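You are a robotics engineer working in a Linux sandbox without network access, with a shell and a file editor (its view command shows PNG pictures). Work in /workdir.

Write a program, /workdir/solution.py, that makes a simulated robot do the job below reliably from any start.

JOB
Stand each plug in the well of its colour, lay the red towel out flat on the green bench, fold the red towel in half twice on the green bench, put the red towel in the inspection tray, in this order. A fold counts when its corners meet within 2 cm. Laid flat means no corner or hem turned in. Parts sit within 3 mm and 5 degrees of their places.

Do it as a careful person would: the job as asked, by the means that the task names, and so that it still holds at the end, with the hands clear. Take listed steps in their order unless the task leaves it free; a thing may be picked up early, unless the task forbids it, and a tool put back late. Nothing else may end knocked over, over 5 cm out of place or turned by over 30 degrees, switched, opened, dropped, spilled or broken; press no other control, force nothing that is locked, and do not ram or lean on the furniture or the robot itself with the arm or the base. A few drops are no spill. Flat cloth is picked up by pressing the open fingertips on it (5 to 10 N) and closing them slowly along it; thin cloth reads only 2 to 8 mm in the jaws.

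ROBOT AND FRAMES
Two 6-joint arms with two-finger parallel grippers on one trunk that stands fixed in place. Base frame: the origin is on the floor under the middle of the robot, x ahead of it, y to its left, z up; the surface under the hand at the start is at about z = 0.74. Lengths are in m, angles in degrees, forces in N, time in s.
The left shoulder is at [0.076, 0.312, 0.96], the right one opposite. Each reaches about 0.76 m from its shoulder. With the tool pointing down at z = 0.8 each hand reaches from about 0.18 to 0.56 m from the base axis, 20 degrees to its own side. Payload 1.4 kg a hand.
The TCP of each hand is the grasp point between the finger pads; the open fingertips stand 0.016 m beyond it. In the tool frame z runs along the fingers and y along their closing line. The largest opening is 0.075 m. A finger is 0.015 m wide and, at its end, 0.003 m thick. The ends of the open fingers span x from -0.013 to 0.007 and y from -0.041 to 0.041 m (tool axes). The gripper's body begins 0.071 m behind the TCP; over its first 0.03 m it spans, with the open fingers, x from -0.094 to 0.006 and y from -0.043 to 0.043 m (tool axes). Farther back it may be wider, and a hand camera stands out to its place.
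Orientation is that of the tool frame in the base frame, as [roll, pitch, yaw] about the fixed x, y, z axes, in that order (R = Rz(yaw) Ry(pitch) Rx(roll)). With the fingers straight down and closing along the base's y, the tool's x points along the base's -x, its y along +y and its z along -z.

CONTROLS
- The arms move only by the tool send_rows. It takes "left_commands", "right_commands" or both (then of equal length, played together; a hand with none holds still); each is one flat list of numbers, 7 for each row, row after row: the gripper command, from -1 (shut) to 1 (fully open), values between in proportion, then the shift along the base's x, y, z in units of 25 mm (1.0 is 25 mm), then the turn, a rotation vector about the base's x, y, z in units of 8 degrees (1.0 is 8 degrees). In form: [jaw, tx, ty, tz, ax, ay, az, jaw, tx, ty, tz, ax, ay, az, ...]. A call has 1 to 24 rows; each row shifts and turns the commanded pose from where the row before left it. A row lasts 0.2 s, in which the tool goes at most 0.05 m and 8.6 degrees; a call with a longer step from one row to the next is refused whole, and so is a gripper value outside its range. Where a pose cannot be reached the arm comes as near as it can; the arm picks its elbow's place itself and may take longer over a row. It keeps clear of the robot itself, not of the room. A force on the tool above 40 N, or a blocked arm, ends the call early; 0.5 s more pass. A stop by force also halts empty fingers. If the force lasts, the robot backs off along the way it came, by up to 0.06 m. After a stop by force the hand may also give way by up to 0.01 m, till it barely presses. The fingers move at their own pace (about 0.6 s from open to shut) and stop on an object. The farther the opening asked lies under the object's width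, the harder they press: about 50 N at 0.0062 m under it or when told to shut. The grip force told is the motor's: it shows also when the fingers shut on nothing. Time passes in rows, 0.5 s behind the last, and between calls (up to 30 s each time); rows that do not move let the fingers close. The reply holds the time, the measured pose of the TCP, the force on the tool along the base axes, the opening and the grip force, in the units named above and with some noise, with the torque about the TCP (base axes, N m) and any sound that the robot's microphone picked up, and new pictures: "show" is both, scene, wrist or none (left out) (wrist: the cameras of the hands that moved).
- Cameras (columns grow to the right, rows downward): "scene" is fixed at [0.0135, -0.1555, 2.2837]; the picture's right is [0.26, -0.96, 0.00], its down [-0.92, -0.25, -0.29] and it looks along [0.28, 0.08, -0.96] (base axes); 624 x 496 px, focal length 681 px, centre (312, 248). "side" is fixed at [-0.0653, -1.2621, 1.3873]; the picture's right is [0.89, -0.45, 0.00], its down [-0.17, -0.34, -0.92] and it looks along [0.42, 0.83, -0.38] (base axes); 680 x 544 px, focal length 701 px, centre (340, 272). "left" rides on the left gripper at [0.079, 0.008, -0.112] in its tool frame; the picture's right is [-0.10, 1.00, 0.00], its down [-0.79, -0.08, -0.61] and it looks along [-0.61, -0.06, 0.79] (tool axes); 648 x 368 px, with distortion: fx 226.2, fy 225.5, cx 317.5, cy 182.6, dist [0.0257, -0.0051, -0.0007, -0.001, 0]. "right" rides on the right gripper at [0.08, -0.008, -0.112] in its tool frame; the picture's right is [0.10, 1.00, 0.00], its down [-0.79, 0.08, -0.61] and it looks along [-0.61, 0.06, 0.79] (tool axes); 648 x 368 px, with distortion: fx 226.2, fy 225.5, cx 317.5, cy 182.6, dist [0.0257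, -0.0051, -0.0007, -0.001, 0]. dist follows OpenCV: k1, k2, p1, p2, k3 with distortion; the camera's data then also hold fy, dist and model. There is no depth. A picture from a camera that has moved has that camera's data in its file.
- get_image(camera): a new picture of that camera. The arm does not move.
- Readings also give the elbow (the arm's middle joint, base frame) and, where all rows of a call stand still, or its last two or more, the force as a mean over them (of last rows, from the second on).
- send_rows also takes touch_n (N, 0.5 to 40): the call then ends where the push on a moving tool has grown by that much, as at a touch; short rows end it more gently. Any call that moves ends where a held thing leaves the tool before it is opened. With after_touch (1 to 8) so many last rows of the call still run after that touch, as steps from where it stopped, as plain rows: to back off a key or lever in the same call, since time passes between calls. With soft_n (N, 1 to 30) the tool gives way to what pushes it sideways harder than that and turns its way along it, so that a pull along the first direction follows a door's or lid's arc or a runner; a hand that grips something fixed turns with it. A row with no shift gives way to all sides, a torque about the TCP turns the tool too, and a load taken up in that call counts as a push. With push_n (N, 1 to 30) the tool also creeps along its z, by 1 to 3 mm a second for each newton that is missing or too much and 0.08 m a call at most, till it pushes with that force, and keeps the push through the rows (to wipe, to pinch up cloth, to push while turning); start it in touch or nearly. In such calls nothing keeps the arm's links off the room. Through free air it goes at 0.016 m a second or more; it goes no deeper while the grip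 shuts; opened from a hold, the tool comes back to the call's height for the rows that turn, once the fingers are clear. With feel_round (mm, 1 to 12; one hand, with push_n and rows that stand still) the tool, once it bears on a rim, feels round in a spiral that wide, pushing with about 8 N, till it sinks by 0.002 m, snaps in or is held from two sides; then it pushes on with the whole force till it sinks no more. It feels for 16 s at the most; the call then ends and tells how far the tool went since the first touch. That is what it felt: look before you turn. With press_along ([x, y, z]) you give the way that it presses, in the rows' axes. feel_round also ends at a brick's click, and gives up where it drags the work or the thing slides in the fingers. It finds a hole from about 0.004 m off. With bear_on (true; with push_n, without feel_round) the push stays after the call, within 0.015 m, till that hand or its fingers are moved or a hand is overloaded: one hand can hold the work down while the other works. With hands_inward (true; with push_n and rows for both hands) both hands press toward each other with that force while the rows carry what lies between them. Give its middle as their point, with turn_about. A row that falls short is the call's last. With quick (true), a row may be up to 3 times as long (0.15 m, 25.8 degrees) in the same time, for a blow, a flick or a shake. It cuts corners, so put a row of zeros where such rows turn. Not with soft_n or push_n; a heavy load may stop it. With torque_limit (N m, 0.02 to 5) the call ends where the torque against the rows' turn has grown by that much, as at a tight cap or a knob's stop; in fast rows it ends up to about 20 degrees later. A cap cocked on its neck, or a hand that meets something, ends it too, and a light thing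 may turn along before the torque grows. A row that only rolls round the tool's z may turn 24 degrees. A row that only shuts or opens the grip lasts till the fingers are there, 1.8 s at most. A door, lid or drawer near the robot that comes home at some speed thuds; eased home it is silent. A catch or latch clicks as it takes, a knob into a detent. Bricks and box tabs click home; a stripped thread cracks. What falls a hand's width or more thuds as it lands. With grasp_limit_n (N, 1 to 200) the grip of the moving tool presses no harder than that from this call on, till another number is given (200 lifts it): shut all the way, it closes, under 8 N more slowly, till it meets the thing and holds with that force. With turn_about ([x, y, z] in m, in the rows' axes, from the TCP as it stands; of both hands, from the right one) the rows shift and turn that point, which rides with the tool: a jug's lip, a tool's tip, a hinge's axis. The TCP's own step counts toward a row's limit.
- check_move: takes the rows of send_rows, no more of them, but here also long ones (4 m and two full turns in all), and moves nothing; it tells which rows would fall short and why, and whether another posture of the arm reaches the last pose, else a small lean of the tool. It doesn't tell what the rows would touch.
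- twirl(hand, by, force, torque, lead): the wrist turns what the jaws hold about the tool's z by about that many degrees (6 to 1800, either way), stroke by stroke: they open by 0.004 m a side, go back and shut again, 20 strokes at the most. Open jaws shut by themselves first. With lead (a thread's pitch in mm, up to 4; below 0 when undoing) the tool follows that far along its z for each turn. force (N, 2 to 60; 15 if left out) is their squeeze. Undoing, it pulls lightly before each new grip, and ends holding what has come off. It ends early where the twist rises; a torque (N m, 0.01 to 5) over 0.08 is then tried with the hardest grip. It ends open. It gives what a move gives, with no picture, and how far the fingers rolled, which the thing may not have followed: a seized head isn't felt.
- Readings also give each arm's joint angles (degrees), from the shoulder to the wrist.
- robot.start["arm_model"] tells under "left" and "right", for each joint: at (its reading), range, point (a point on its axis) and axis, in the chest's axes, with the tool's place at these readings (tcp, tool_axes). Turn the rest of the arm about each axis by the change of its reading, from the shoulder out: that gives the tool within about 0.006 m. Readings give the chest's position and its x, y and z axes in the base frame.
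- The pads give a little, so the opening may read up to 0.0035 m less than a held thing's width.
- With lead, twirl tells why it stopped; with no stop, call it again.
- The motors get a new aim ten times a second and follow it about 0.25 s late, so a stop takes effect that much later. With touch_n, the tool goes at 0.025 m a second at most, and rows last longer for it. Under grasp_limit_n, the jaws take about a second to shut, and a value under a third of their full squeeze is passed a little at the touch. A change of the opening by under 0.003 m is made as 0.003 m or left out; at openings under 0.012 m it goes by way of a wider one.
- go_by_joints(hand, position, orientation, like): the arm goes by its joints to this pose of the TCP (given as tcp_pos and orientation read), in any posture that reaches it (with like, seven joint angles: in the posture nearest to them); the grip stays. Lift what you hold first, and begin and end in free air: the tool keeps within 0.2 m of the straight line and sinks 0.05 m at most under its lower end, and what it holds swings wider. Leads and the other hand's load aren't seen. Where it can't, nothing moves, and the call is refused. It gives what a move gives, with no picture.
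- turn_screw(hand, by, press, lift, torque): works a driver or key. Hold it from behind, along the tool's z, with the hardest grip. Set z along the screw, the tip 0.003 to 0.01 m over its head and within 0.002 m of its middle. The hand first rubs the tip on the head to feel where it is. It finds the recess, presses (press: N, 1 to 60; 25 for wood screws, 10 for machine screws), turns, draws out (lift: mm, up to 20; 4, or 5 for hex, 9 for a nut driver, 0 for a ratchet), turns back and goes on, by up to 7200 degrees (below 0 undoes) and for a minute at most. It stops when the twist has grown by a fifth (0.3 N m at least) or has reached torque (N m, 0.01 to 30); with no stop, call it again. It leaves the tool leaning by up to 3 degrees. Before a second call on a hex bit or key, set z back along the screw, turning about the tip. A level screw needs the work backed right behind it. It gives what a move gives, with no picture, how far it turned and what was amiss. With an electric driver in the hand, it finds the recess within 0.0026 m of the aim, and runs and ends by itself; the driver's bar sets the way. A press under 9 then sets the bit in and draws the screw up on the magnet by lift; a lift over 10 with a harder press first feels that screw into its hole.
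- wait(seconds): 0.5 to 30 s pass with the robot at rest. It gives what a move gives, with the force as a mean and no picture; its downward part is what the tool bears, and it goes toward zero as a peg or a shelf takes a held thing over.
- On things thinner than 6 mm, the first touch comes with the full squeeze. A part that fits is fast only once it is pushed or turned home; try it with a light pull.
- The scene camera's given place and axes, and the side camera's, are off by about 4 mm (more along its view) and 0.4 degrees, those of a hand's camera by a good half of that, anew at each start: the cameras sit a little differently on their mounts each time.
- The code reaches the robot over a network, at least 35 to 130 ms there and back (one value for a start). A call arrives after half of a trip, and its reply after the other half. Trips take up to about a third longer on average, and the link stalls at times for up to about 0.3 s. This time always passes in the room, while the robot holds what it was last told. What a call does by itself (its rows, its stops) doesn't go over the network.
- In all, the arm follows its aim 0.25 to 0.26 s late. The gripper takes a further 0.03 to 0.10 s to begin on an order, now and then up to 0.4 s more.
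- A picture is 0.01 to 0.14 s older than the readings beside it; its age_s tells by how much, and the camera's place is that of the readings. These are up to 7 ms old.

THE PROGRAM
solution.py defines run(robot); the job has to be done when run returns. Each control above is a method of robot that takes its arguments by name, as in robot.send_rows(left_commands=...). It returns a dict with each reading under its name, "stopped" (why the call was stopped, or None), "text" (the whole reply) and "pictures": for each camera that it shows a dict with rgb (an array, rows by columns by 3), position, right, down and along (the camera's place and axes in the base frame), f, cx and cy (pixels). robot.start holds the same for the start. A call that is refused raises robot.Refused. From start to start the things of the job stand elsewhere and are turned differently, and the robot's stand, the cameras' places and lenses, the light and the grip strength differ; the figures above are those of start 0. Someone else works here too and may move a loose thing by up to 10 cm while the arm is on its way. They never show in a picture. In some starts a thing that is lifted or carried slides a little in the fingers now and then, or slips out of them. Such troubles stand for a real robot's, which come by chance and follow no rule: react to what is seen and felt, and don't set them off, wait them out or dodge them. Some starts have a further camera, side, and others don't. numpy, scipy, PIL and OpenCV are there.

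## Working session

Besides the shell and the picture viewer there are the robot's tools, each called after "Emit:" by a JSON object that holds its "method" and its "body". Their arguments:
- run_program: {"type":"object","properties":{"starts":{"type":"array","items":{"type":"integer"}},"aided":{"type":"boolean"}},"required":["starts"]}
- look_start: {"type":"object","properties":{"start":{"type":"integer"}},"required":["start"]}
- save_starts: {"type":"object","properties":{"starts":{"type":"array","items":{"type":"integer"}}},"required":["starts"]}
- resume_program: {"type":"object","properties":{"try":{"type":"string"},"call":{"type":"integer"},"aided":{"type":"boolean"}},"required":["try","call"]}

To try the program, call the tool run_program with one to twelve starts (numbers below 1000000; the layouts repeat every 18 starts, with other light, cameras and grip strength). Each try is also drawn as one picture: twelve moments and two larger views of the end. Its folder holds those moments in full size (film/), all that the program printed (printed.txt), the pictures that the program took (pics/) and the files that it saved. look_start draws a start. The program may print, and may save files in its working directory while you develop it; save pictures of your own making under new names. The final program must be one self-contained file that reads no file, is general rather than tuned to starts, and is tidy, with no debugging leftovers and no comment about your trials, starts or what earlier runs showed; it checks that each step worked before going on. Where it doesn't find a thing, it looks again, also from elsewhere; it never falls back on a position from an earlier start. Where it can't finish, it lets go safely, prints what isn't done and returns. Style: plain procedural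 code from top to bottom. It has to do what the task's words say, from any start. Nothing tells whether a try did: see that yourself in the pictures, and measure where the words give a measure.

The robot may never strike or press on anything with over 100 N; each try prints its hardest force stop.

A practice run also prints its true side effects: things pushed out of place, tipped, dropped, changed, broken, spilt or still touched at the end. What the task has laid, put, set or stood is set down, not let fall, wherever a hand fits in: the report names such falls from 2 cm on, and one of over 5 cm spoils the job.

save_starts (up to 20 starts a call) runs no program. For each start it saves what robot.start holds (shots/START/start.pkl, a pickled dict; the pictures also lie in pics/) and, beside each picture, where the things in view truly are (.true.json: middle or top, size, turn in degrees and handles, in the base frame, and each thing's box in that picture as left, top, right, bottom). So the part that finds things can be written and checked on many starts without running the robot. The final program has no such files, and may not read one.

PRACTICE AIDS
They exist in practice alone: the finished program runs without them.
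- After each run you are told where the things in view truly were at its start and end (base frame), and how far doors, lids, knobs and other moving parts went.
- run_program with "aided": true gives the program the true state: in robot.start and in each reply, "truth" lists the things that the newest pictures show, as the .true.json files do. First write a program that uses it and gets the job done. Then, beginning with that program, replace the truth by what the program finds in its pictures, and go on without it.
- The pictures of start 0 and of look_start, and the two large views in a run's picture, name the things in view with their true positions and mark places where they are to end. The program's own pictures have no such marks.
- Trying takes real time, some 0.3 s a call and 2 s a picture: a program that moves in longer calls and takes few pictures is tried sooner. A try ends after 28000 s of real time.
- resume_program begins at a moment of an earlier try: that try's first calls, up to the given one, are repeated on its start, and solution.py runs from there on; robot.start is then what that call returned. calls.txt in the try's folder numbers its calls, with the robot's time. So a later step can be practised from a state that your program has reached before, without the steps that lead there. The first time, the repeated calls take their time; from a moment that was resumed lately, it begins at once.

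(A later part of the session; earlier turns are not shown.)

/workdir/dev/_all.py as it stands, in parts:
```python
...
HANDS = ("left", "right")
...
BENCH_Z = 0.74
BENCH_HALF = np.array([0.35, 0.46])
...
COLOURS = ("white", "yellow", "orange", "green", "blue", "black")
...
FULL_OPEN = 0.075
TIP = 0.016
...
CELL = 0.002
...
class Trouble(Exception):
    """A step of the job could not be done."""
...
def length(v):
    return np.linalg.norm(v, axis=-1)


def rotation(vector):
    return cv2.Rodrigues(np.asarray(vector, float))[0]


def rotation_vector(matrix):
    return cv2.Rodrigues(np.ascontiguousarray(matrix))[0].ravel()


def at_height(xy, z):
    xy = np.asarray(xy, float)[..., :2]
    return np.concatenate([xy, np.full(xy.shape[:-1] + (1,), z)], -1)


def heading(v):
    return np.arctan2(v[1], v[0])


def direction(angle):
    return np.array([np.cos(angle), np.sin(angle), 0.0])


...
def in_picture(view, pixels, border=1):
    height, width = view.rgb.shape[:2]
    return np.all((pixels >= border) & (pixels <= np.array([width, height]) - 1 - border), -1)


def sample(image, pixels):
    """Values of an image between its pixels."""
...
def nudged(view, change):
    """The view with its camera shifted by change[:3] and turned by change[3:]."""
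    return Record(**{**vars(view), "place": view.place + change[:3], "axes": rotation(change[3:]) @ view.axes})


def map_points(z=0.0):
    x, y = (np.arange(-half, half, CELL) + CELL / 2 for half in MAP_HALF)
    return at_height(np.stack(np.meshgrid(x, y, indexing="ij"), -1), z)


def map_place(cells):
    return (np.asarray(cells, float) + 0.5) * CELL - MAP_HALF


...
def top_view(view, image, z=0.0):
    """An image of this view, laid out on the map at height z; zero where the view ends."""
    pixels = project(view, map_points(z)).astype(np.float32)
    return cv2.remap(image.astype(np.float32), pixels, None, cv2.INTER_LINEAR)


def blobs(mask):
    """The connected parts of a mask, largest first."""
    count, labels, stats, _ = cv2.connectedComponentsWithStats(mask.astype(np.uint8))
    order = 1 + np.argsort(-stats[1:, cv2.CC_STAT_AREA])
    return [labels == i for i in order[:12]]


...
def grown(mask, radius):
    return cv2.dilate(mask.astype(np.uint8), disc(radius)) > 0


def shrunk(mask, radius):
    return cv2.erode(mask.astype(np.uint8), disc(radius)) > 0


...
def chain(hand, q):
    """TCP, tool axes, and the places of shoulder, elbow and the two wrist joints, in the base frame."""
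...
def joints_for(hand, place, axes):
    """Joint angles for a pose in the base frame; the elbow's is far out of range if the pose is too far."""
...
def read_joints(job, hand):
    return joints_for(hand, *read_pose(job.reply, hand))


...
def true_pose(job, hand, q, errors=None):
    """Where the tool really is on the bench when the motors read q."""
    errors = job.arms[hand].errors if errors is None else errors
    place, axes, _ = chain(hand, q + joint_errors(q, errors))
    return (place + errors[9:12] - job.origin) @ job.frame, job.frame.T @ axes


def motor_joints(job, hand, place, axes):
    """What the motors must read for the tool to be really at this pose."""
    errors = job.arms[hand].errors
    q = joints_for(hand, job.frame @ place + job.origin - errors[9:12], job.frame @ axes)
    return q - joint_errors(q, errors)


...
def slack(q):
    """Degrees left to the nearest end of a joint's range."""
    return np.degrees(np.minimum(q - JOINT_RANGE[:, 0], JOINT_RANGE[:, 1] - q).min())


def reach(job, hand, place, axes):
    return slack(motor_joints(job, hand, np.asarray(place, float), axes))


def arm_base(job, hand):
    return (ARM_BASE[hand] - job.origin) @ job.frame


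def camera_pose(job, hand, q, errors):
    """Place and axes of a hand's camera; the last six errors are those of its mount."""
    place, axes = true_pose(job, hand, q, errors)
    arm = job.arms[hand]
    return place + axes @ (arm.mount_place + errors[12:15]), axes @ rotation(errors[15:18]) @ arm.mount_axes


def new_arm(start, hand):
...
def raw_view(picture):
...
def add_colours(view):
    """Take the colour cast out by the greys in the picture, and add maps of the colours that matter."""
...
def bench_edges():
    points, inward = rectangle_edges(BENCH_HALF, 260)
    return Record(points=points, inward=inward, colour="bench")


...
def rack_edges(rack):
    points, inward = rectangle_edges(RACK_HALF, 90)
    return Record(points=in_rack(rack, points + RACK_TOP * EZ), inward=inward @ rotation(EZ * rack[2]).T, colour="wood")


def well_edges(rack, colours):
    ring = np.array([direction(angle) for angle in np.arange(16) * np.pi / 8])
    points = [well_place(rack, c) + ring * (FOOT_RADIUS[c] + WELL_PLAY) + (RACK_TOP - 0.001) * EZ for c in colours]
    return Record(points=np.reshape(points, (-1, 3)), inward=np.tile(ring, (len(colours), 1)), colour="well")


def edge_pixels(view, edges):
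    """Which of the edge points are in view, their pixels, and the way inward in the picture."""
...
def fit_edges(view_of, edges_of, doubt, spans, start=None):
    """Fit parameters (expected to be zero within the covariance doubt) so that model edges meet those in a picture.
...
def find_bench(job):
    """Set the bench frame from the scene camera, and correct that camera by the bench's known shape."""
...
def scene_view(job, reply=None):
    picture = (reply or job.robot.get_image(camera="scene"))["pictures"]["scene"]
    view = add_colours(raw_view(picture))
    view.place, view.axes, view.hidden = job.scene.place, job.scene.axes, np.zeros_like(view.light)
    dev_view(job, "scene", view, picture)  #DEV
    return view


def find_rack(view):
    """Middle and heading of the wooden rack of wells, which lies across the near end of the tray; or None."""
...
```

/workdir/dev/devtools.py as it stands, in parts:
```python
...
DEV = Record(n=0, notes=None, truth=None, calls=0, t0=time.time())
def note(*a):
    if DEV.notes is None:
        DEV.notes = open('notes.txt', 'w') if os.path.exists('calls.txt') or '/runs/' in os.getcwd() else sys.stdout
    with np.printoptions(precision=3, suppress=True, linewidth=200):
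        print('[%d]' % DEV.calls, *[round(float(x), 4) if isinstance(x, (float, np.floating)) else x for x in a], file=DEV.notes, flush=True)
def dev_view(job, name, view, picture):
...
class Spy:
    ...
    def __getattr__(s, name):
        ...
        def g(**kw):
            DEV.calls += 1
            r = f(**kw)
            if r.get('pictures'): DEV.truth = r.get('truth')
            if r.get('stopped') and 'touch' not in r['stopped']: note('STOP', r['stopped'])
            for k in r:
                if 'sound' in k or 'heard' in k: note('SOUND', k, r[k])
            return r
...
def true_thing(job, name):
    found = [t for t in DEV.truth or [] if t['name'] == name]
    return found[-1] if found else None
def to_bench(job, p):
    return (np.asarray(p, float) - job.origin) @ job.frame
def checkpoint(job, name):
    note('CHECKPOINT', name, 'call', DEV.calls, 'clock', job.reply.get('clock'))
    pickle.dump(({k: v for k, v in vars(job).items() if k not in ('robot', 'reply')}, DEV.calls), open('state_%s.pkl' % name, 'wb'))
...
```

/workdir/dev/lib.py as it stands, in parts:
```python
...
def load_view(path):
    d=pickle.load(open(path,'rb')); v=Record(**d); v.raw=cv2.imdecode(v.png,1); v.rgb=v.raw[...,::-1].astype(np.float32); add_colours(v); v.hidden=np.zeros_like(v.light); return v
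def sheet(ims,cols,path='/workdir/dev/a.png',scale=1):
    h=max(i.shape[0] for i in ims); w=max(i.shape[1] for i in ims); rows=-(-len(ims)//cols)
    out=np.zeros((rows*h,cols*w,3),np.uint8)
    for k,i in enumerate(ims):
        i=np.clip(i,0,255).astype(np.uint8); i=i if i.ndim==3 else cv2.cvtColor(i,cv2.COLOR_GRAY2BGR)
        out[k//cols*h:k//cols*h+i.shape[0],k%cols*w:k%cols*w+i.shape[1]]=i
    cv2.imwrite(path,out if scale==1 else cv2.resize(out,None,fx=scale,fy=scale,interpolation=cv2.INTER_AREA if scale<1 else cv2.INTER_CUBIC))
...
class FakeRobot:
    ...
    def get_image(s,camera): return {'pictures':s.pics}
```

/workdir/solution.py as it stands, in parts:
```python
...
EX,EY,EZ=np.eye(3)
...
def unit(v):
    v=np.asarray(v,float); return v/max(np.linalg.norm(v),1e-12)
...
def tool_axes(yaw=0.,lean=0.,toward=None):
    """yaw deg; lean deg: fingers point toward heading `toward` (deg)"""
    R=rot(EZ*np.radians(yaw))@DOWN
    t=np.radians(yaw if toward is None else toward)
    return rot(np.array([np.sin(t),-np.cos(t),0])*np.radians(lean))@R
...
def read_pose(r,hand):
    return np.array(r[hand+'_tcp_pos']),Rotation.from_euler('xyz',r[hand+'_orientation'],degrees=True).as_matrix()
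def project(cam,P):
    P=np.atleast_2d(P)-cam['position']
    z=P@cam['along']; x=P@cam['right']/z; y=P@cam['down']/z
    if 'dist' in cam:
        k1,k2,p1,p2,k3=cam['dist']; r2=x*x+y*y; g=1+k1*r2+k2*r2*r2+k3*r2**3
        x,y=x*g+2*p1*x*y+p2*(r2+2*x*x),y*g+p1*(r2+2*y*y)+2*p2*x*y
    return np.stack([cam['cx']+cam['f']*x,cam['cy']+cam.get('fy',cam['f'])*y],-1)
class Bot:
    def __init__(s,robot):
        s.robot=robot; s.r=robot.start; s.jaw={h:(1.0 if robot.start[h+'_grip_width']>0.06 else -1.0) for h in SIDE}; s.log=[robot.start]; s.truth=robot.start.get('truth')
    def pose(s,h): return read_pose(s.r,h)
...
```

View /workdir/dev/a.png

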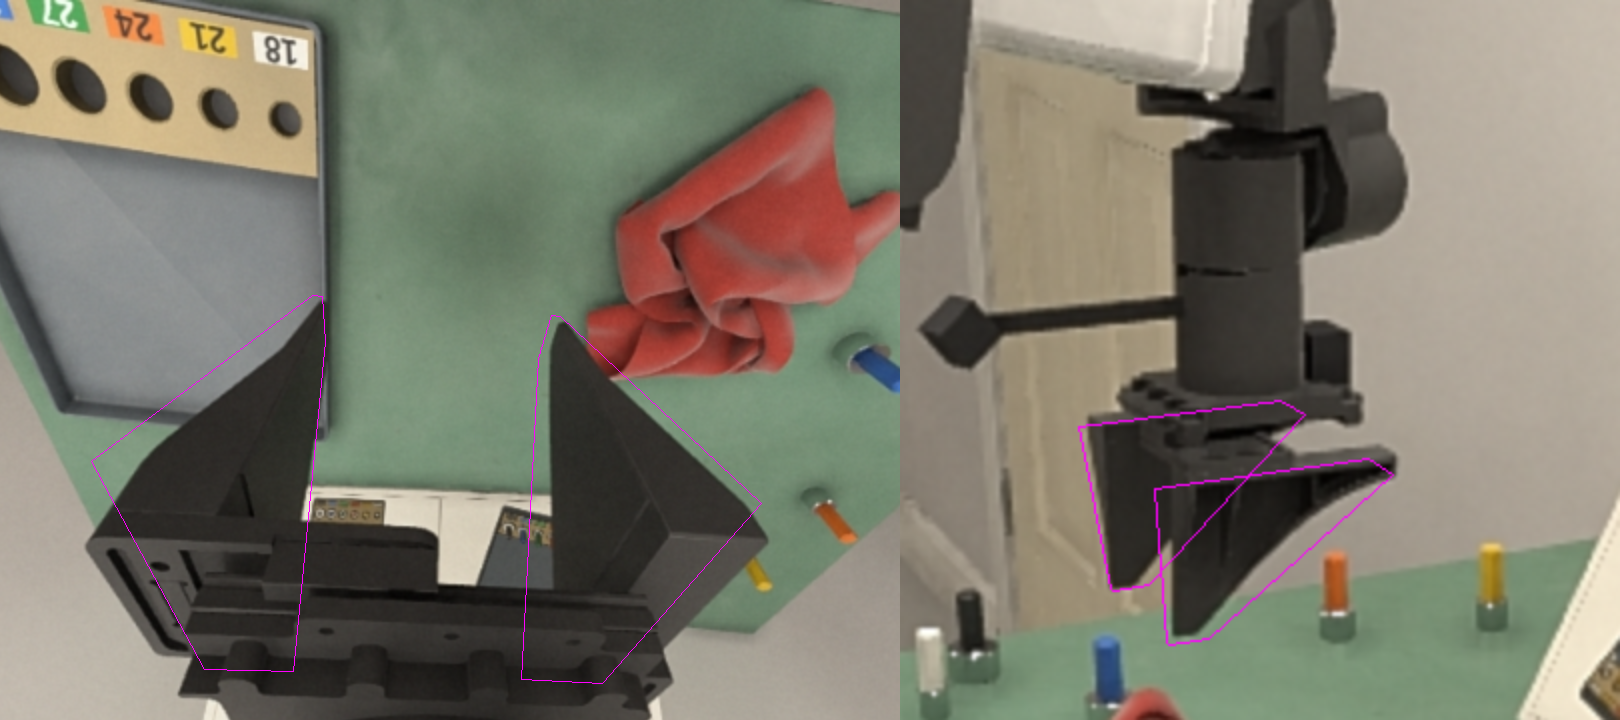

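```bash
cd /workdir/src && cat > 40_motion.py << 'EOF'


# ---------------------------------------------------------------- moving

def finger_corners(opening, side):
    """Corners of a hull round one finger, in the tool frame."""
    levels = ((TIP, -0.010, 0.003), (-0.064, -0.094, 0.027))
    return np.array([[x, side * (opening / 2 + y), z] for z, back, thick in levels
                     for x in (back, 0.006) for y in (0.0, thick)])


def arm_balls(job, hand, q, opening=FULL_OPEN):
    """Middles and radii of balls that cover the hand and the arm, in the bench frame."""
    place, axes, (shoulder, elbow, wrist, cuff) = chain(hand, q)
    half = opening / 2
    tool = np.array([[-0.002, side * (half + 0.002), 0.008, 0.009] for side in (-1, 1)]
                    + [[-0.018, side * (half + 0.006), -0.022, 0.022] for side in (-1, 1)]
                    + [[x, side * (half + 0.010), -0.056, 0.020] for side in (-1, 1) for x in (-0.008, -0.044, -0.078)]
                    + [[-0.044, 0, -0.085, 0.056], [-0.044, 0, -0.140, 0.036], [0.030, 0, -0.125, 0.020],
                       [0.085, 0, -0.117, 0.028]])
    links = [cuff, (cuff + wrist) / 2, *np.linspace(wrist, elbow, 6), *np.linspace(elbow, shoulder, 5)[1:]]
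    middles = np.vstack([place + tool[:, :3] @ axes.T, links])
    return (middles - job.origin) @ job.frame, np.r_[tool[:, 3], 0.045, 0.06, [0.045] * 5, 0.06, [0.045] * 4]


def box_distance(points, low, high):
    return length(np.maximum(np.maximum(low - points, points - high), 0))


def fixed_distance(job, points):
    """Distance of points from the robot's own stand and from the leaflet."""
    in_base = points @ job.frame.T + job.origin
    distance = np.minimum(box_distance(in_base, [-0.12, -0.425, 0.80], [0.148, 0.425, 0.865]),
                          box_distance(in_base, [-0.14, -0.05, 0.0], [-0.02, 0.05, 2.0]))
    if job.leaflet is not None:
        local = (points - job.leaflet.foot) @ job.leaflet.axes
        distance = np.minimum(distance, box_distance(local, [0, -job.leaflet.half, -0.2], [0.3, job.leaflet.half, 0.315]))
    return distance


def room(job, hand, q, opening=FULL_OPEN, other=None):
    """Least gap between this arm and the stand, the leaflet and the other arm."""
    middles, radii = arm_balls(job, hand, q, opening)
    gap = (fixed_distance(job, middles) - radii)[:-2].min()
    if other is not None:
        gap = min(gap, (length(middles[:, None] - other[0]) - radii[:, None] - other[1]).min())
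    return gap


def other_hand(hand):
    return HANDS[1 - HANDS.index(hand)]


def other_balls(job, hand):
    return arm_balls(job, other_hand(hand), read_joints(job, other_hand(hand)))


def send(job, rows, **options):
    """Play rows (by hand) in calls of 24 at most, until one is stopped."""
    count = len(next(iter(rows.values())))
    show = options.pop("show", None)
    for first in range(0, count, 24):
        commands = {hand + "_commands": np.ravel(steps[first:first + 24]).tolist() for hand, steps in rows.items()}
        last = {"show": show} if show and first + 24 >= count else {}
        job.reply = job.robot.send_rows(**commands, **options, **last)
        if job.reply["stopped"]:
            return False
    return True


def jaw(job, hand):
    return float(np.clip(2 * job.arms[hand].opening / FULL_OPEN - 1, -1, 1))


def follow(job, paths, speed=0.15, rest=0, **options):
    """Lead hands through poses of the motors (base frame) in straight lines, in step with each other."""
    rows = {hand: [] for hand in paths}
    here = {hand: read_pose(job.reply, hand) for hand in paths}
    for goals in zip(*paths.values()):
        goals = dict(zip(paths, goals))
        steps = {hand: np.r_[(goals[hand][0] - here[hand][0]) / 0.025,
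                             np.degrees(rotation_vector(goals[hand][1] @ here[hand][1].T)) / 8] for hand in paths}
        count = max(1, *(int(np.ceil(max(length(step[:3]) / (8 * speed), length(step[3:]) / min(1.0, 8 * speed))))
                         for step in steps.values()))
        for hand in paths:
            rows[hand] += [[jaw(job, hand), *steps[hand] / count]] * count
        here = goals
    for hand in paths:
        rows[hand] += [[jaw(job, hand), 0, 0, 0, 0, 0, 0]] * rest
    return send(job, rows, **options)


def move(job, paths, **options):
    """Lead hands through true poses (bench frame) in straight lines."""
    return follow(job, {hand: [chain(hand, motor_joints(job, hand, np.asarray(place, float), axes))[:2]
                               for place, axes in path] for hand, path in paths.items()}, **options)


def shift(job, hand, by, **options):
    place, axes = read_pose(job.reply, hand)
    return follow(job, {hand: [(place + job.frame @ by, axes)]}, **options)


def set_jaws(job, hands, opening, rows=1, **options):
    """Open or shut the jaws of one hand or of several, over so many rows."""
    steps = {}
    for hand in [hands] if isinstance(hands, str) else hands:
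        before = 2 * job.reply[hand + "_grip_width"] / FULL_OPEN - 1
        job.arms[hand].opening = opening
        steps[hand] = [[value, 0, 0, 0, 0, 0, 0] for value in np.linspace(min(before, 1), jaw(job, hand), rows + 1)[1:]]
    return send(job, steps, **options)


def joint_path(job, hand, goal, height):
    """Joint angles from here to the goal with the fingertips at least so high, clear of everything; or None."""
    here, other = read_joints(job, hand), other_balls(job, hand)
    opening = job.reply[hand + "_grip_width"]

    def raised(q, by):
        place, axes, _ = chain(hand, q)
        return joints_for(hand, place + by * EZ, axes)

    def tip_height(q):
        return chain(hand, q)[0][2] - TIP - job.origin[2]

    wanted = min(0.015, room(job, hand, here, opening, other) - 0.003, room(job, hand, goal, opening, other) - 0.003)
    lowest = min(height, tip_height(here), tip_height(goal)) - 0.01
    folded = lambda q: np.r_[q[0], FOLDED[1:5], q[5]]
    for stops in ([], [raised((here + goal) / 2, 0.05)], [raised(here, 0.06), raised(goal, 0.06)],
                  [folded((here + goal) / 2)], [folded(here), folded(goal)]):
        stops = [here, *stops, goal]
        path = []
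        for a, b in zip(stops, stops[1:]):
            turn = np.degrees(max(np.abs(b - a).max(), length(rotation_vector(chain(hand, b)[1] @ chain(hand, a)[1].T))))
            path += list(np.linspace(a, b, 2 + int(max(turn / 7.5, length(chain(hand, b)[0] - chain(hand, a)[0]) / 0.036)))[1:])
        if all(slack(q) > min(0, slack(here)) and tip_height(q) > lowest and room(job, hand, q, opening, other) > wanted
               for q in path):
            return path
    return None


def swing(job, hand, goal, height=0.10, **options):
    """Go through free air to these joint angles."""
    path = joint_path(job, hand, goal, height)
    if path is None:
        park(job, other_hand(hand), away=True)
        path = joint_path(job, hand, goal, height)
    if path is None:
        raise Trouble("the %s arm has no clear way" % hand)
    return follow(job, {hand: [chain(hand, q)[:2] for q in path]}, **{"speed": 0.22, **options})


def travel(job, hand, place, axes, height=0.10, **options):
    """Go to a pose by way of free air: up, across and down."""
    here, held = pose(job, hand)
    if here[2] - TIP < height - 0.01:
        move(job, {hand: [(at_height(here, height + TIP), held)]})
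    if place[2] - TIP >= height - 0.01:
        return swing(job, hand, motor_joints(job, hand, place, axes), height, **options)
    swing(job, hand, motor_joints(job, hand, at_height(place, height + TIP), axes), height)
    return move(job, {hand: [(place, axes)]}, **options)


FOLDED = np.radians([0, -28, 118, 82, 0, 0])


def covered_share(job, hand, q, points):
    """The share of these points that the arm would hide from the scene camera."""
    middles, radii = arm_balls(job, hand, q)
    sights = unit(points - job.scene.place)
    off = length(np.cross(sights[:, None], middles - job.scene.place))
    return np.mean(np.any(off < radii + 0.015, 1))


def park(job, hand, keep_in_view=None, away=False):
    """Fold the arm out of the way of the other one, or out of the scene camera's sight of some points."""
    here = read_joints(job, hand)
    if keep_in_view is not None and covered_share(job, hand, here, keep_in_view) == 0:
        return
    outward = 1 if hand == "left" else -1
    choices = [np.r_[np.radians(turn) * outward, FOLDED[1:]] for turn in ([75] if away else range(-60, 111, 15))]
    cost = lambda q: abs(q[0] - here[0]) + (0 if away else 100 * covered_share(job, hand, q, keep_in_view))
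    place, axes = pose(job, hand)
    if place[2] < 0.10:
        move(job, {hand: [(at_height(place, 0.11), axes)]})
    for q in sorted(choices, key=cost):
        path = joint_path(job, hand, q, 0.10)
        if path is not None:
            follow(job, {hand: [chain(hand, step)[:2] for step in path]}, speed=0.22)
            return
EOF
cat > 50_calibrate.py << 'EOF'


# ---------------------------------------------------------------- the hand cameras, which also calibrate the arms

def gripper_mask(view, place, axes, opening):
    mask = np.zeros(view.light.shape, np.uint8)
    body = np.array([[x, y, z] for x, z in ((0.008, -0.060), (-0.094, -0.060), (0.008, -0.13)) for y in (-0.048, 0.048)])
    for corners in (finger_corners(opening, -1), finger_corners(opening, 1), body):
        pixels = np.clip(project(view, place + corners @ axes.T), -2000, 2000)
        cv2.fillConvexPoly(mask, cv2.convexHull(pixels.astype(np.int32)), 1)
    return mask > 0


def camera_slopes(job, hand, q):
    """How the camera's place and turn depend on the arm's errors."""
    errors = job.arms[hand].errors
    place, axes = camera_pose(job, hand, q, errors)
    moved = [camera_pose(job, hand, q, errors + 1e-4 * step) for step in np.eye(len(errors))]
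    return np.stack([np.r_[p - place, rotation_vector(a @ axes.T)] for p, a in moved], 1) / 1e-4


def rough_turn(view, edge_sets, pivot):
    """The turn of the camera about the fingertips that best lays the model edges on those in the picture."""
    smooth = {edges.colour: cv2.GaussianBlur(getattr(view, edges.colour), (0, 0), 2) for edges in edge_sets}
    best = (-np.inf, None)
    for turn in itertools.product(np.arange(-9, 9.1, 1.5), np.arange(-9, 9.1, 1.5), (-3, -1, 1, 3)):
        turn = np.radians(turn)
        change = np.r_[np.cross(turn, view.place - pivot), turn]
        score = -200 * turn @ turn
        for edges in edge_sets:
            _, pixels, across = edge_pixels(nudged(view, change), edges)
            if len(pixels):
                rise = np.diff(sample(smooth[edges.colour], np.stack([pixels - 5 * across, pixels + 5 * across], 1)))
                score += np.sum(np.maximum(rise[:, 0], 0) * (sample(view.hidden, pixels) < 0.5))
        best = max(best, (score, change), key=lambda entry: entry[0])
    return best[1]


def hand_view(job, hand, reply=None):
    """A picture from a hand's camera. The edges of the bench and the rack in it fix where that camera truly is,
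    and improve the estimate of the arm's errors. view.tool is the true pose of the tool."""
    picture = (reply or job.robot.get_image(camera=hand))["pictures"][hand]
    arm, q = job.arms[hand], read_joints(job, hand)
    view = add_colours(raw_view(picture))
    view.place, view.axes = camera_pose(job, hand, q, arm.errors)
    place, axes = true_pose(job, hand, q)
    view.gripper = gripper_mask(view, place, axes, job.reply[hand + "_grip_width"])
    view.hidden = grown(view.gripper, 6).astype(np.float32)
    edge_sets = [bench_edges()]
    if job.rack is not None:
        edge_sets += [rack_edges(job.rack)] + [well_edges(job.rack, [c]) for c in COLOURS if c not in job.seated]
    slopes = camera_slopes(job, hand, q)
    doubt = slopes @ arm.doubt @ slopes.T + np.diag([0.0012] * 3 + [0.004] * 3) ** 2
    unsure = np.trace(doubt[3:, 3:]) > 0.025 ** 2
    start = rough_turn(view, edge_sets[:2], place) if unsure else None
    change, left, view.agreeing = fit_edges(lambda change: nudged(view, change), lambda _: edge_sets, doubt,
                                            (12, 7, 4, 2.5) if unsure else (7, 4, 2.5), start)
    surprise = change @ np.linalg.solve(doubt, change)
    note("view", hand, "agree", view.agreeing, "surprise", round(surprise, 1), change[:3] * 1000, np.degrees(change[3:]))  #DEV
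    if view.agreeing >= 25 and surprise < 40:
        gain = arm.doubt @ slopes.T @ np.linalg.inv(doubt)
        arm.errors = arm.errors + gain @ change
        arm.doubt = arm.doubt - gain @ (doubt - left) @ gain.T
        view = nudged(view, change)
    else:
        view.agreeing = 0
    axes = view.axes @ (rotation(arm.errors[15:18]) @ arm.mount_axes).T
    view.tool = view.place - axes @ (arm.mount_place + arm.errors[12:15]), axes
    dev_view(job, hand, view, picture)  #DEV
    return view


def finger_tip(view, pixel):
    """The end of the dark finger near this pixel, or None if the background hides it."""
    offsets = np.stack(np.meshgrid(np.arange(-10, 10.1, 0.25), np.arange(-10, 16.1, 0.25)), -1)
    patch = sample(view.light, pixel + offsets)
    dark, bright = np.percentile(patch[-24:], 15), np.median(patch[:12])
    if bright < 1.6 * dark or patch[:12].min() < (dark + bright) / 2:
        return None
    finger = blobs(patch < (dark + bright) / 2)[0]
    top = np.argmax(finger.sum(1) >= 8)
    if not 8 < top < 72 or finger[top + 12].sum() > 36:
        return None
    return pixel + offsets[top:top + 6][finger[top:top + 6]].mean(0)


def fit_mount(job, hand, view):
    """Improve the estimate of the camera's mount by where it sees the fingertips. Returns how many it saw."""
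    arm, seen = job.arms[hand], 0
    for side in (-1, 1):
        tip = np.array([0.0052, side * (job.reply[hand + "_grip_width"] / 2 + 0.002), TIP])

        def expected(errors):
            mounted = {"place": arm.mount_place + errors[12:15], "axes": rotation(errors[15:18]) @ arm.mount_axes}
            return project(Record(**{**vars(view), **mounted}), tip)

        pixel = expected(arm.errors)
        found = finger_tip(view, pixel)
        if found is not None:
            slopes = np.stack([expected(arm.errors + 1e-4 * step) - pixel for step in np.eye(18)], 1) / 1e-4
            doubt = slopes @ arm.doubt @ slopes.T + 0.5 ** 2 * np.eye(2)
            note("  tip", hand, side, found - pixel)  #DEV
            if (found - pixel) @ np.linalg.solve(doubt, found - pixel) < 20:
                gain = arm.doubt @ slopes.T @ np.linalg.inv(doubt)
                arm.errors, arm.doubt = arm.errors + gain @ (found - pixel), arm.doubt - gain @ slopes @ arm.doubt
                seen += 1
    return seen


def calibrate(job, hand):
    """Look at the bench from a few poses until the arm's errors and its camera's mount are known."""
    base = arm_base(job, hand)
    spot = np.array([-0.22, np.clip(base[1] * 0.6, -0.20, 0.30), 0.19])
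    spot[:2] = base[:2] + unit(spot[:2] - base[:2]) * np.clip(length(spot[:2] - base[:2]), 0.27, 0.44)
    out = heading(spot - base)
    good, tips = 0, 0
    for yaw, lean, ahead in ((0, 10, 0), (40, 25, 0.06), (-40, 10, -0.03), (15, 0, -0.05), (-20, 30, 0.08), (60, 10, 0)):
        place, axes = spot + ahead * direction(out), tool_axes(out / 2 + np.radians(yaw), np.radians(lean), out)
        q = motor_joints(job, hand, place, axes)
        if slack(q) < 3 or room(job, hand, q) < 0.025:
            continue
        swing(job, hand, q, rest=1)
        view = hand_view(job, hand)
        good, tips = good + (view.agreeing > 50), tips + fit_mount(job, hand, view)
        if good >= 3 and tips >= 4:
            break
    note("calibrated", hand, good, tips, np.degrees(job.arms[hand].errors[:9]), job.arms[hand].errors[9:15] * 1000)  #DEV
    return good >= 2


def find_leaflet(view):
    """The leaning leaflet at the back of the bench: the middle of its foot, its axes and half its width; or None."""
    points = map_points()
    taken = (top_view(view, view.bench) < 0.5) & (top_view(view, view.red) < 0.5) & (top_view(view, view.light) > 0)
    pale = top_view(view, view.light) > 1.15 * np.median(view.light[view.bench > 0.6])
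    paper = taken & pale & np.all(np.abs(points[..., :2]) < BENCH_HALF - 0.01, -1) & (points[..., 0] > -0.08)
    parts = [part for part in blobs(grown(shrunk(grown(paper, 2), 5), 3)) if part.sum() * CELL ** 2 > 0.02]
    if not parts:
        return None
    columns = np.flatnonzero(parts[0].any(0))
    front = map_place(np.stack([parts[0].argmax(0)[columns], columns], 1))
    best = max(((np.abs(front @ direction(yaw)[:2] - offset) < 0.004).sum(), yaw, offset)
               for yaw in np.radians(np.arange(-30, 30.1, 1)) for offset in np.sort(front @ direction(yaw)[:2])[:40:8])
    _, yaw, offset = best
    across = front[np.abs(front @ direction(yaw)[:2] - offset) < 0.006] @ direction(yaw + np.pi / 2)[:2]
    foot = offset * direction(yaw) + (across.min() + across.max()) / 2 * direction(yaw + np.pi / 2)
    return Record(foot=foot, axes=rotation(EZ * yaw) @ rotation(EY * np.radians(27)),
                  half=max(0.215, np.ptp(across) / 2))


def survey(job):
    """Find the bench, the tray and the leaflet, and calibrate both arms against them."""
    for attempt in range(4):
        if find_bench(job):
            break
        for hand in HANDS:
            park(job, hand, away=True)
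    else:
        raise Trouble("the bench was not found")
    everywhere = map_points()[::25, ::25].reshape(-1, 3)
    everywhere = everywhere[np.all(np.abs(everywhere[:, :2]) < BENCH_HALF, 1)]
    for attempt in range(4):
        for hand in HANDS:
            park(job, hand, everywhere if attempt % 2 == 0 else None, away=attempt % 2 == 1)
        view = scene_view(job)
        job.rack, job.leaflet = find_rack(view), find_leaflet(view)
        if job.rack is not None:
            break
    else:
        raise Trouble("the tray was not found")
    note("rack", job.rack, "leaflet", job.leaflet and (job.leaflet.foot, job.leaflet.half))  #DEV
    return view


def new_job(robot):
    return Record(robot=robot, reply=robot.start, origin=BENCH_Z * EZ, frame=np.eye(3), scene=None, rack=None,
                  leaflet=None, seated=set(), arms={hand: new_arm(robot.start, hand) for hand in HANDS})
EOF
cd ../dev && cat > build.sh << 'EOF'
#!/bin/bash
# usage: build.sh [experiment.py]   (dev build)   |   build.sh final
cd /workdir
if [ "$1" == "final" ]; then
  cat src/*.py | grep -v '#DEV$' > solution.py
elif [ -n "$1" ]; then
  cat $(ls src/*.py | grep -v 90_) dev/devtools.py dev/$1 > solution.py
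else
  cat src/*.py dev/devtools.py > solution.py
fi
python3 -m py_compile solution.py && wc -l solution.py
EOF
chmod +x build.sh
cat > t9.py << 'EOF'
from lib import *
for st in range(18):
    d=pickle.load(open(f'../shots/{st}/start.pkl','rb'))
    job=Record(robot=FakeRobot(d['pictures'])); find_bench(job); v=scene_view(job); l=find_leaflet(v)
    print(st,l.foot,np.degrees(heading(l.axes[:,0])).round(),round(l.half,3),end=' | ')
EOF
python3 t9.py
cat > exp_t1.py << 'EOF'
def towel_truth(job):
    t=true_thing(job,'red towel'); C=to_bench(job,t['own_corners'])
    note('towel',C.ravel(),'open',t['lies_open'],'top',t['top_z']); return C,to_bench(job,t['centre'])
def st(job,h,tag=''):
    r=job.reply; note(tag,h,pose(job,h)[0],'F',r[h+'_force'],'w',r[h+'_grip_width'],r[h+'_grip_force'],r['stopped'])
def shots(job):
    scene_view(job); job.robot.get_image(camera='side'); return towel_truth(job)
def run(robot):
    job=new_job(Spy(robot))
    survey(job)
    for h in HANDS:
        calibrate(job,h); park(job,h,away=True)
    checkpoint(job,'cal')
    C,mid=shots(job)
    h='right'
    R=tool_axes(heading(mid-arm_base(job,h))*0.5,np.radians(15),heading(mid-arm_base(job,h)))
    set_jaws(job,h,0.05)
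    travel(job,h,at_height(mid,0.10),R); hand_view(job,h)
    move(job,{h:[(at_height(mid,0.03),R)]},speed=0.08); st(job,h,'down')
    set_jaws(job,h,0,rows=3); st(job,h,'shut')
    top=np.array([-0.2,0.0,0.36]); R2=tool_axes(heading(top-arm_base(job,h)),np.radians(50))
    note(reach(job,h,top,R2))
    move(job,{h:[(at_height(mid,0.2),R),(top,R2)]},rest=5); st(job,h,'up'); shots(job); hand_view(job,h)
    move(job,{h:[(top+[0,0,0.08],R2)]},rest=5); st(job,h,'up'); shots(job)
    move(job,{h:[(top-[0,0,0.08],R2),(np.array([-0.2,-0.1,0.1]),R)]},rest=2); shots(job)
    set_jaws(job,h,0.05); park(job,h,away=True); shots(job)
EOF
./build.sh exp_t1.py
```

```text
0 [ 0.104 -0.042  0.   ] 6.0 0.215 | 1 [ 0.093 -0.083  0.   ] 10.0 0.215 | 2 [ 0.064 -0.008  0.   ] -2.0 0.215 | 3 [0.055 0.036 0.   ] 2.0 0.215 | 4 [ 0.104 -0.061  0.   ] -9.0 0.215 | 5 [ 0.104 -0.081  0.   ] -8.0 0.215 | 6 [0.102 0.006 0.   ] 8.0 0.215 | 7 [0.107 0.04  0.   ] 4.0 0.215 | 8 [ 0.092 -0.081  0.   ] 2.0 0.215 | 9 [0.125 0.006 0.   ] 5.0 0.215 | 10 [ 0.078 -0.118  0.   ] 3.0 0.215 | 11 [0.137 0.032 0.   ] 5.0 0.215 | 12 [ 0.092 -0.02   0.   ] -11.0 0.215 | 13 [ 0.097 -0.113  0.   ] 10.0 0.215 | 14 [ 0.115 -0.028  0.   ] 0.0 0.215 | 15 [-0.078 -0.069 -0.   ] 4.0 0.215 | 16 [ 0.069 -0.13   0.   ] 6.0 0.215 | 17 [ 0.052 -0.033  0.   ] -1.0 0.215 | 892 solution.py
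```

Emit:
{"method": "run_program", "body": {"starts": [0], "aided": true}}

```text
start 0: the program ran to its end; ended at 66 s after 43 calls; force stops 0; side effects: none; picture: runs/004_start0/film.png
truly, at the start (base frame, m): white setting plug middle [0.318, 0.309, 0.768], turned -30.0 degrees; yellow setting plug middle [0.687, 0.296, 0.768], turned -27.0 degrees; orange setting plug middle [0.59, 0.326, 0.768], turned -151.0 degrees; green setting plug middle [0.267, 0.227, 0.768], turned 3.0 degrees; blue setting plug middle [0.408, 0.246, 0.768], turned -118.0 degrees; black setting plug middle [0.359, 0.365, 0.768], turned 67.0 degrees; red towel middle [0.366, 0.099, 0.758], its own corners [[0.391, 0.105, 0.741], [0.464, 0.021, 0.759], [0.309, 0.124, 0.751], [0.295, 0.215, 0.741]], 23% lying open; green bench top [0.548, -0.03, 0.74], turned -90.0 degrees; inspection tray top [0.447, -0.32, 0.744], turned -90.0 degrees; inspection tray middle [0.408, -0.32, 0.752], turned -90.0 degrees; inspection leaflet middle [0.744, -0.063, 0.873], turned -84.0 degrees
truly, at the end (base frame, m): white setting plug middle [0.318, 0.309, 0.768], turned -30.0 degrees; yellow setting plug middle [0.687, 0.296, 0.768], turned -27.0 degrees; orange setting plug middle [0.59, 0.326, 0.768], turned -151.0 degrees; green setting plug middle [0.267, 0.227, 0.768], turned 3.0 degrees; blue setting plug middle [0.408, 0.246, 0.768], turned -118.0 degrees; black setting plug middle [0.359, 0.365, 0.768], turned 67.0 degrees; red towel middle [0.353, -0.124, 0.769], its own corners [[0.378, -0.069, 0.741], [0.423, -0.181, 0.741], [0.302, -0.109, 0.741], [0.336, -0.054, 0.741]], 19% lying open; green bench top [0.548, -0.03, 0.74], turned -90.0 degrees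; inspection tray top [0.447, -0.32, 0.744], turned -90.0 degrees; inspection tray middle [0.408, -0.32, 0.752], turned -90.0 degrees
```

```bash
cd /workdir; cat runs/004_start0/notes.txt; ls runs/004_start0/pics | grep side.png
```

```text
[3] rack [-0.26  -0.29   6.285] leaflet (array([ 0.104, -0.042,  0.   ]), 0.215)
[5] view left agree 137 surprise 1.3 [-1.952 -2.253  3.223] [ 1.986  0.887 -0.494]
[5]   tip left -1 [ 2.065 -0.265]
[5]   tip left 1 [0.841 0.005]
[7] view left agree 47 surprise 1.0 [ 0.016 -1.428 -0.993] [ 0.327 -0.148  0.033]
[7]   tip left 1 [ 0.192 -0.023]
[9] view left agree 70 surprise 0.7 [ 0.554 -0.397  0.274] [ 0.18  -0.197  0.028]
[9]   tip left 1 [-0.019 -0.019]
[11] view left agree 78 surprise 0.8 [ 0.274 -0.477  0.386] [-0.12  -0.127 -0.138]
[11]   tip left -1 [-0.317  0.472]
[11]   tip left 1 [ 0.066 -0.017]
[11] calibrated left 3 6 [ 0.061  0.004  0.013  1.534 -1.58   0.784  0.012  0.073  0.002] [ 1.318 -7.526  2.012 -0.048 -1.413  0.534]
[14] view right agree 130 surprise 2.9 [  2.208 -12.265   4.784] [-1.929  2.732  2.093]
[14]   tip right -1 [2.443 3.472]
[14]   tip right 1 [0.215 0.472]
[16] view right agree 64 surprise 2.4 [-1.014 -0.106  0.197] [-0.244  0.404 -0.232]
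[16]   tip right -1 [ 0.705 -0.539]
[16]   tip right 1 [ 0.23  -0.018]
[18] view right agree 171 surprise 1.0 [ 1.56  -0.631  0.01 ] [0.053 0.041 0.088]
[18]   tip right -1 [-0.404  0.227]
[18]   tip right 1 [-0.112  0.214]
[18] calibrated right 3 6 [ 0.547  0.168  0.153  2.864  0.551 -1.421  0.015  0.094  0.013] [10.909 -5.56   2.274  1.641 -2.033  0.591]
[19] CHECKPOINT cal call 19 clock 31.4
[21] towel [-0.153  0.14   0.001 -0.08   0.056  0.019 -0.235  0.16   0.011 -0.248  0.251  0.001] open 0.23 top 0.804
[26] view right agree 0 surprise 0.0 [-0.  0. -0.] [-0.  0. -0.]
[27] down right [-0.178  0.134  0.03 ] F [3.0, 5.0, 0.2] w 0.0499 0.1 None
[28] shut right [-0.178  0.135  0.032] F [-2.6, -2.0, 1.1] w 0.0055 32.8 None
[28] 49.804
[29] up right [-0.2   -0.003  0.355] F [0.0, 0.6, -1.0] w 0.0055 32.7 None
[31] towel [-0.162  0.075  0.286 -0.115 -0.024  0.27  -0.202 -0.044  0.14  -0.168  0.083  0.228] open 0.12 top 1.135
[32] view right agree 0 surprise 0.0 [ 0.031 -0.045 -0.025] [-0.014 -0.001 -0.004]
[33] up right [-0.199  0.     0.443] F [-2.3, -1.2, -3.0] w 0.0055 31.7 None
[35] towel [-0.163  0.07   0.371 -0.114 -0.022  0.36  -0.199 -0.035  0.228 -0.166  0.088  0.319] open 0.11 top 1.224
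[38] towel [-0.167 -0.033  0.001 -0.137 -0.144  0.001 -0.239 -0.075  0.006 -0.208 -0.021  0.001] open 0.15 top 0.871
[43] towel [-0.166 -0.034  0.001 -0.122 -0.146  0.001 -0.242 -0.073  0.001 -0.208 -0.019  0.001] open 0.19 top 0.836
000_side.png
025_side.png
037_side.png
041_side.png
044_side.png
050_side.png
```

```bash
cd /workdir/dev; python3 -c "
from lib import *
r='../runs/004_start0/'
ims=[cv2.imread(r+'pics/%s_side.png'%n)[0:480,60:540] for n in ['037','041','044','050']]
fs=sorted(glob.glob(r+'v/*.pkl')); print([f[-13:] for f in fs])
ims+=[load_view(f).raw[:480,60:540] for f in fs[-6:-2]]
sheet(ims,4)
"
```

```text
['001_scene.pkl', '/002_left.pkl', '/003_left.pkl', '/004_left.pkl', '/005_left.pkl', '006_right.pkl', '007_right.pkl', '008_right.pkl', '009_scene.pkl', '010_right.pkl', '011_scene.pkl', '012_right.pkl', '013_scene.pkl', '014_scene.pkl', '015_scene.pkl']
```

View /workdir/dev/a.png

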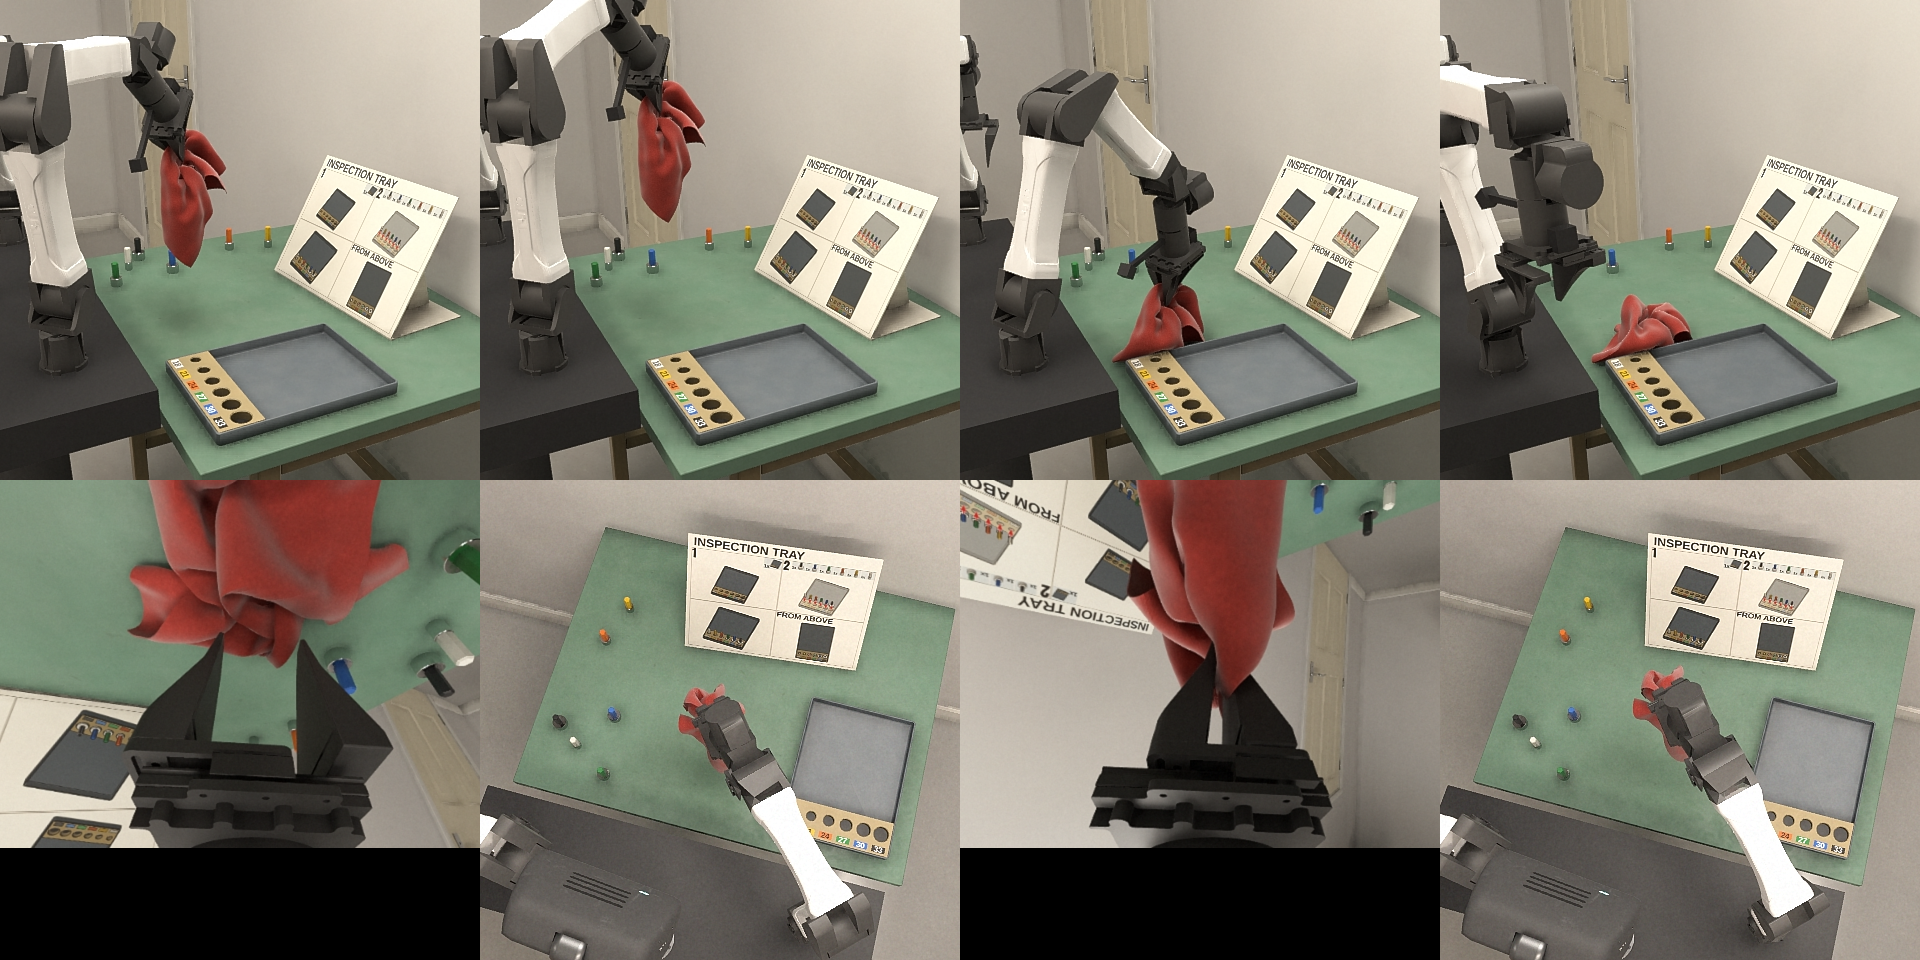

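```bash
cd /workdir/dev; cat > t10.py << 'EOF'
from lib import *
data,TH,g=pickle.load(open('fits.pkl','rb'))
tiles={c:[] for c in COLOURS}
for st in [0,3,9]:
    log=pickle.load(open(f'../runs/003_start{st}/log.pkl','rb'))
    pics=[r['pictures']['left'] for r in log[1:] if 'left' in r['pictures']]
    for c in COLOURS:
        P=np.array([t for t in log[0]['truth'] if t['name'].startswith(c+' set')][0]['centre']); cand=[]
        for pic,o in zip(pics,data[(st,'left')]):
            v=raw_view({**pic,**o['cam']}); u=project(v,P)
            if in_picture(v,u,40) and u[1]<150: cand.append((length(P-v.place),v,u))
        cand.sort(key=lambda e:e[0])
        for d,v,u in cand[:3]:
            x,y=np.round(u).astype(int); tiles[c].append(cv2.resize(v.rgb[y-35:y+35,x-35:x+35,::-1],None,fx=3,fy=3,interpolation=cv2.INTER_CUBIC))
    del log
ims=[]
for c in COLOURS: ims+=(tiles[c]+[np.zeros((210,210,3))]*9)[:8]
sheet(ims,8)
EOF
python3 t10.py
```

```text
(no output)
```

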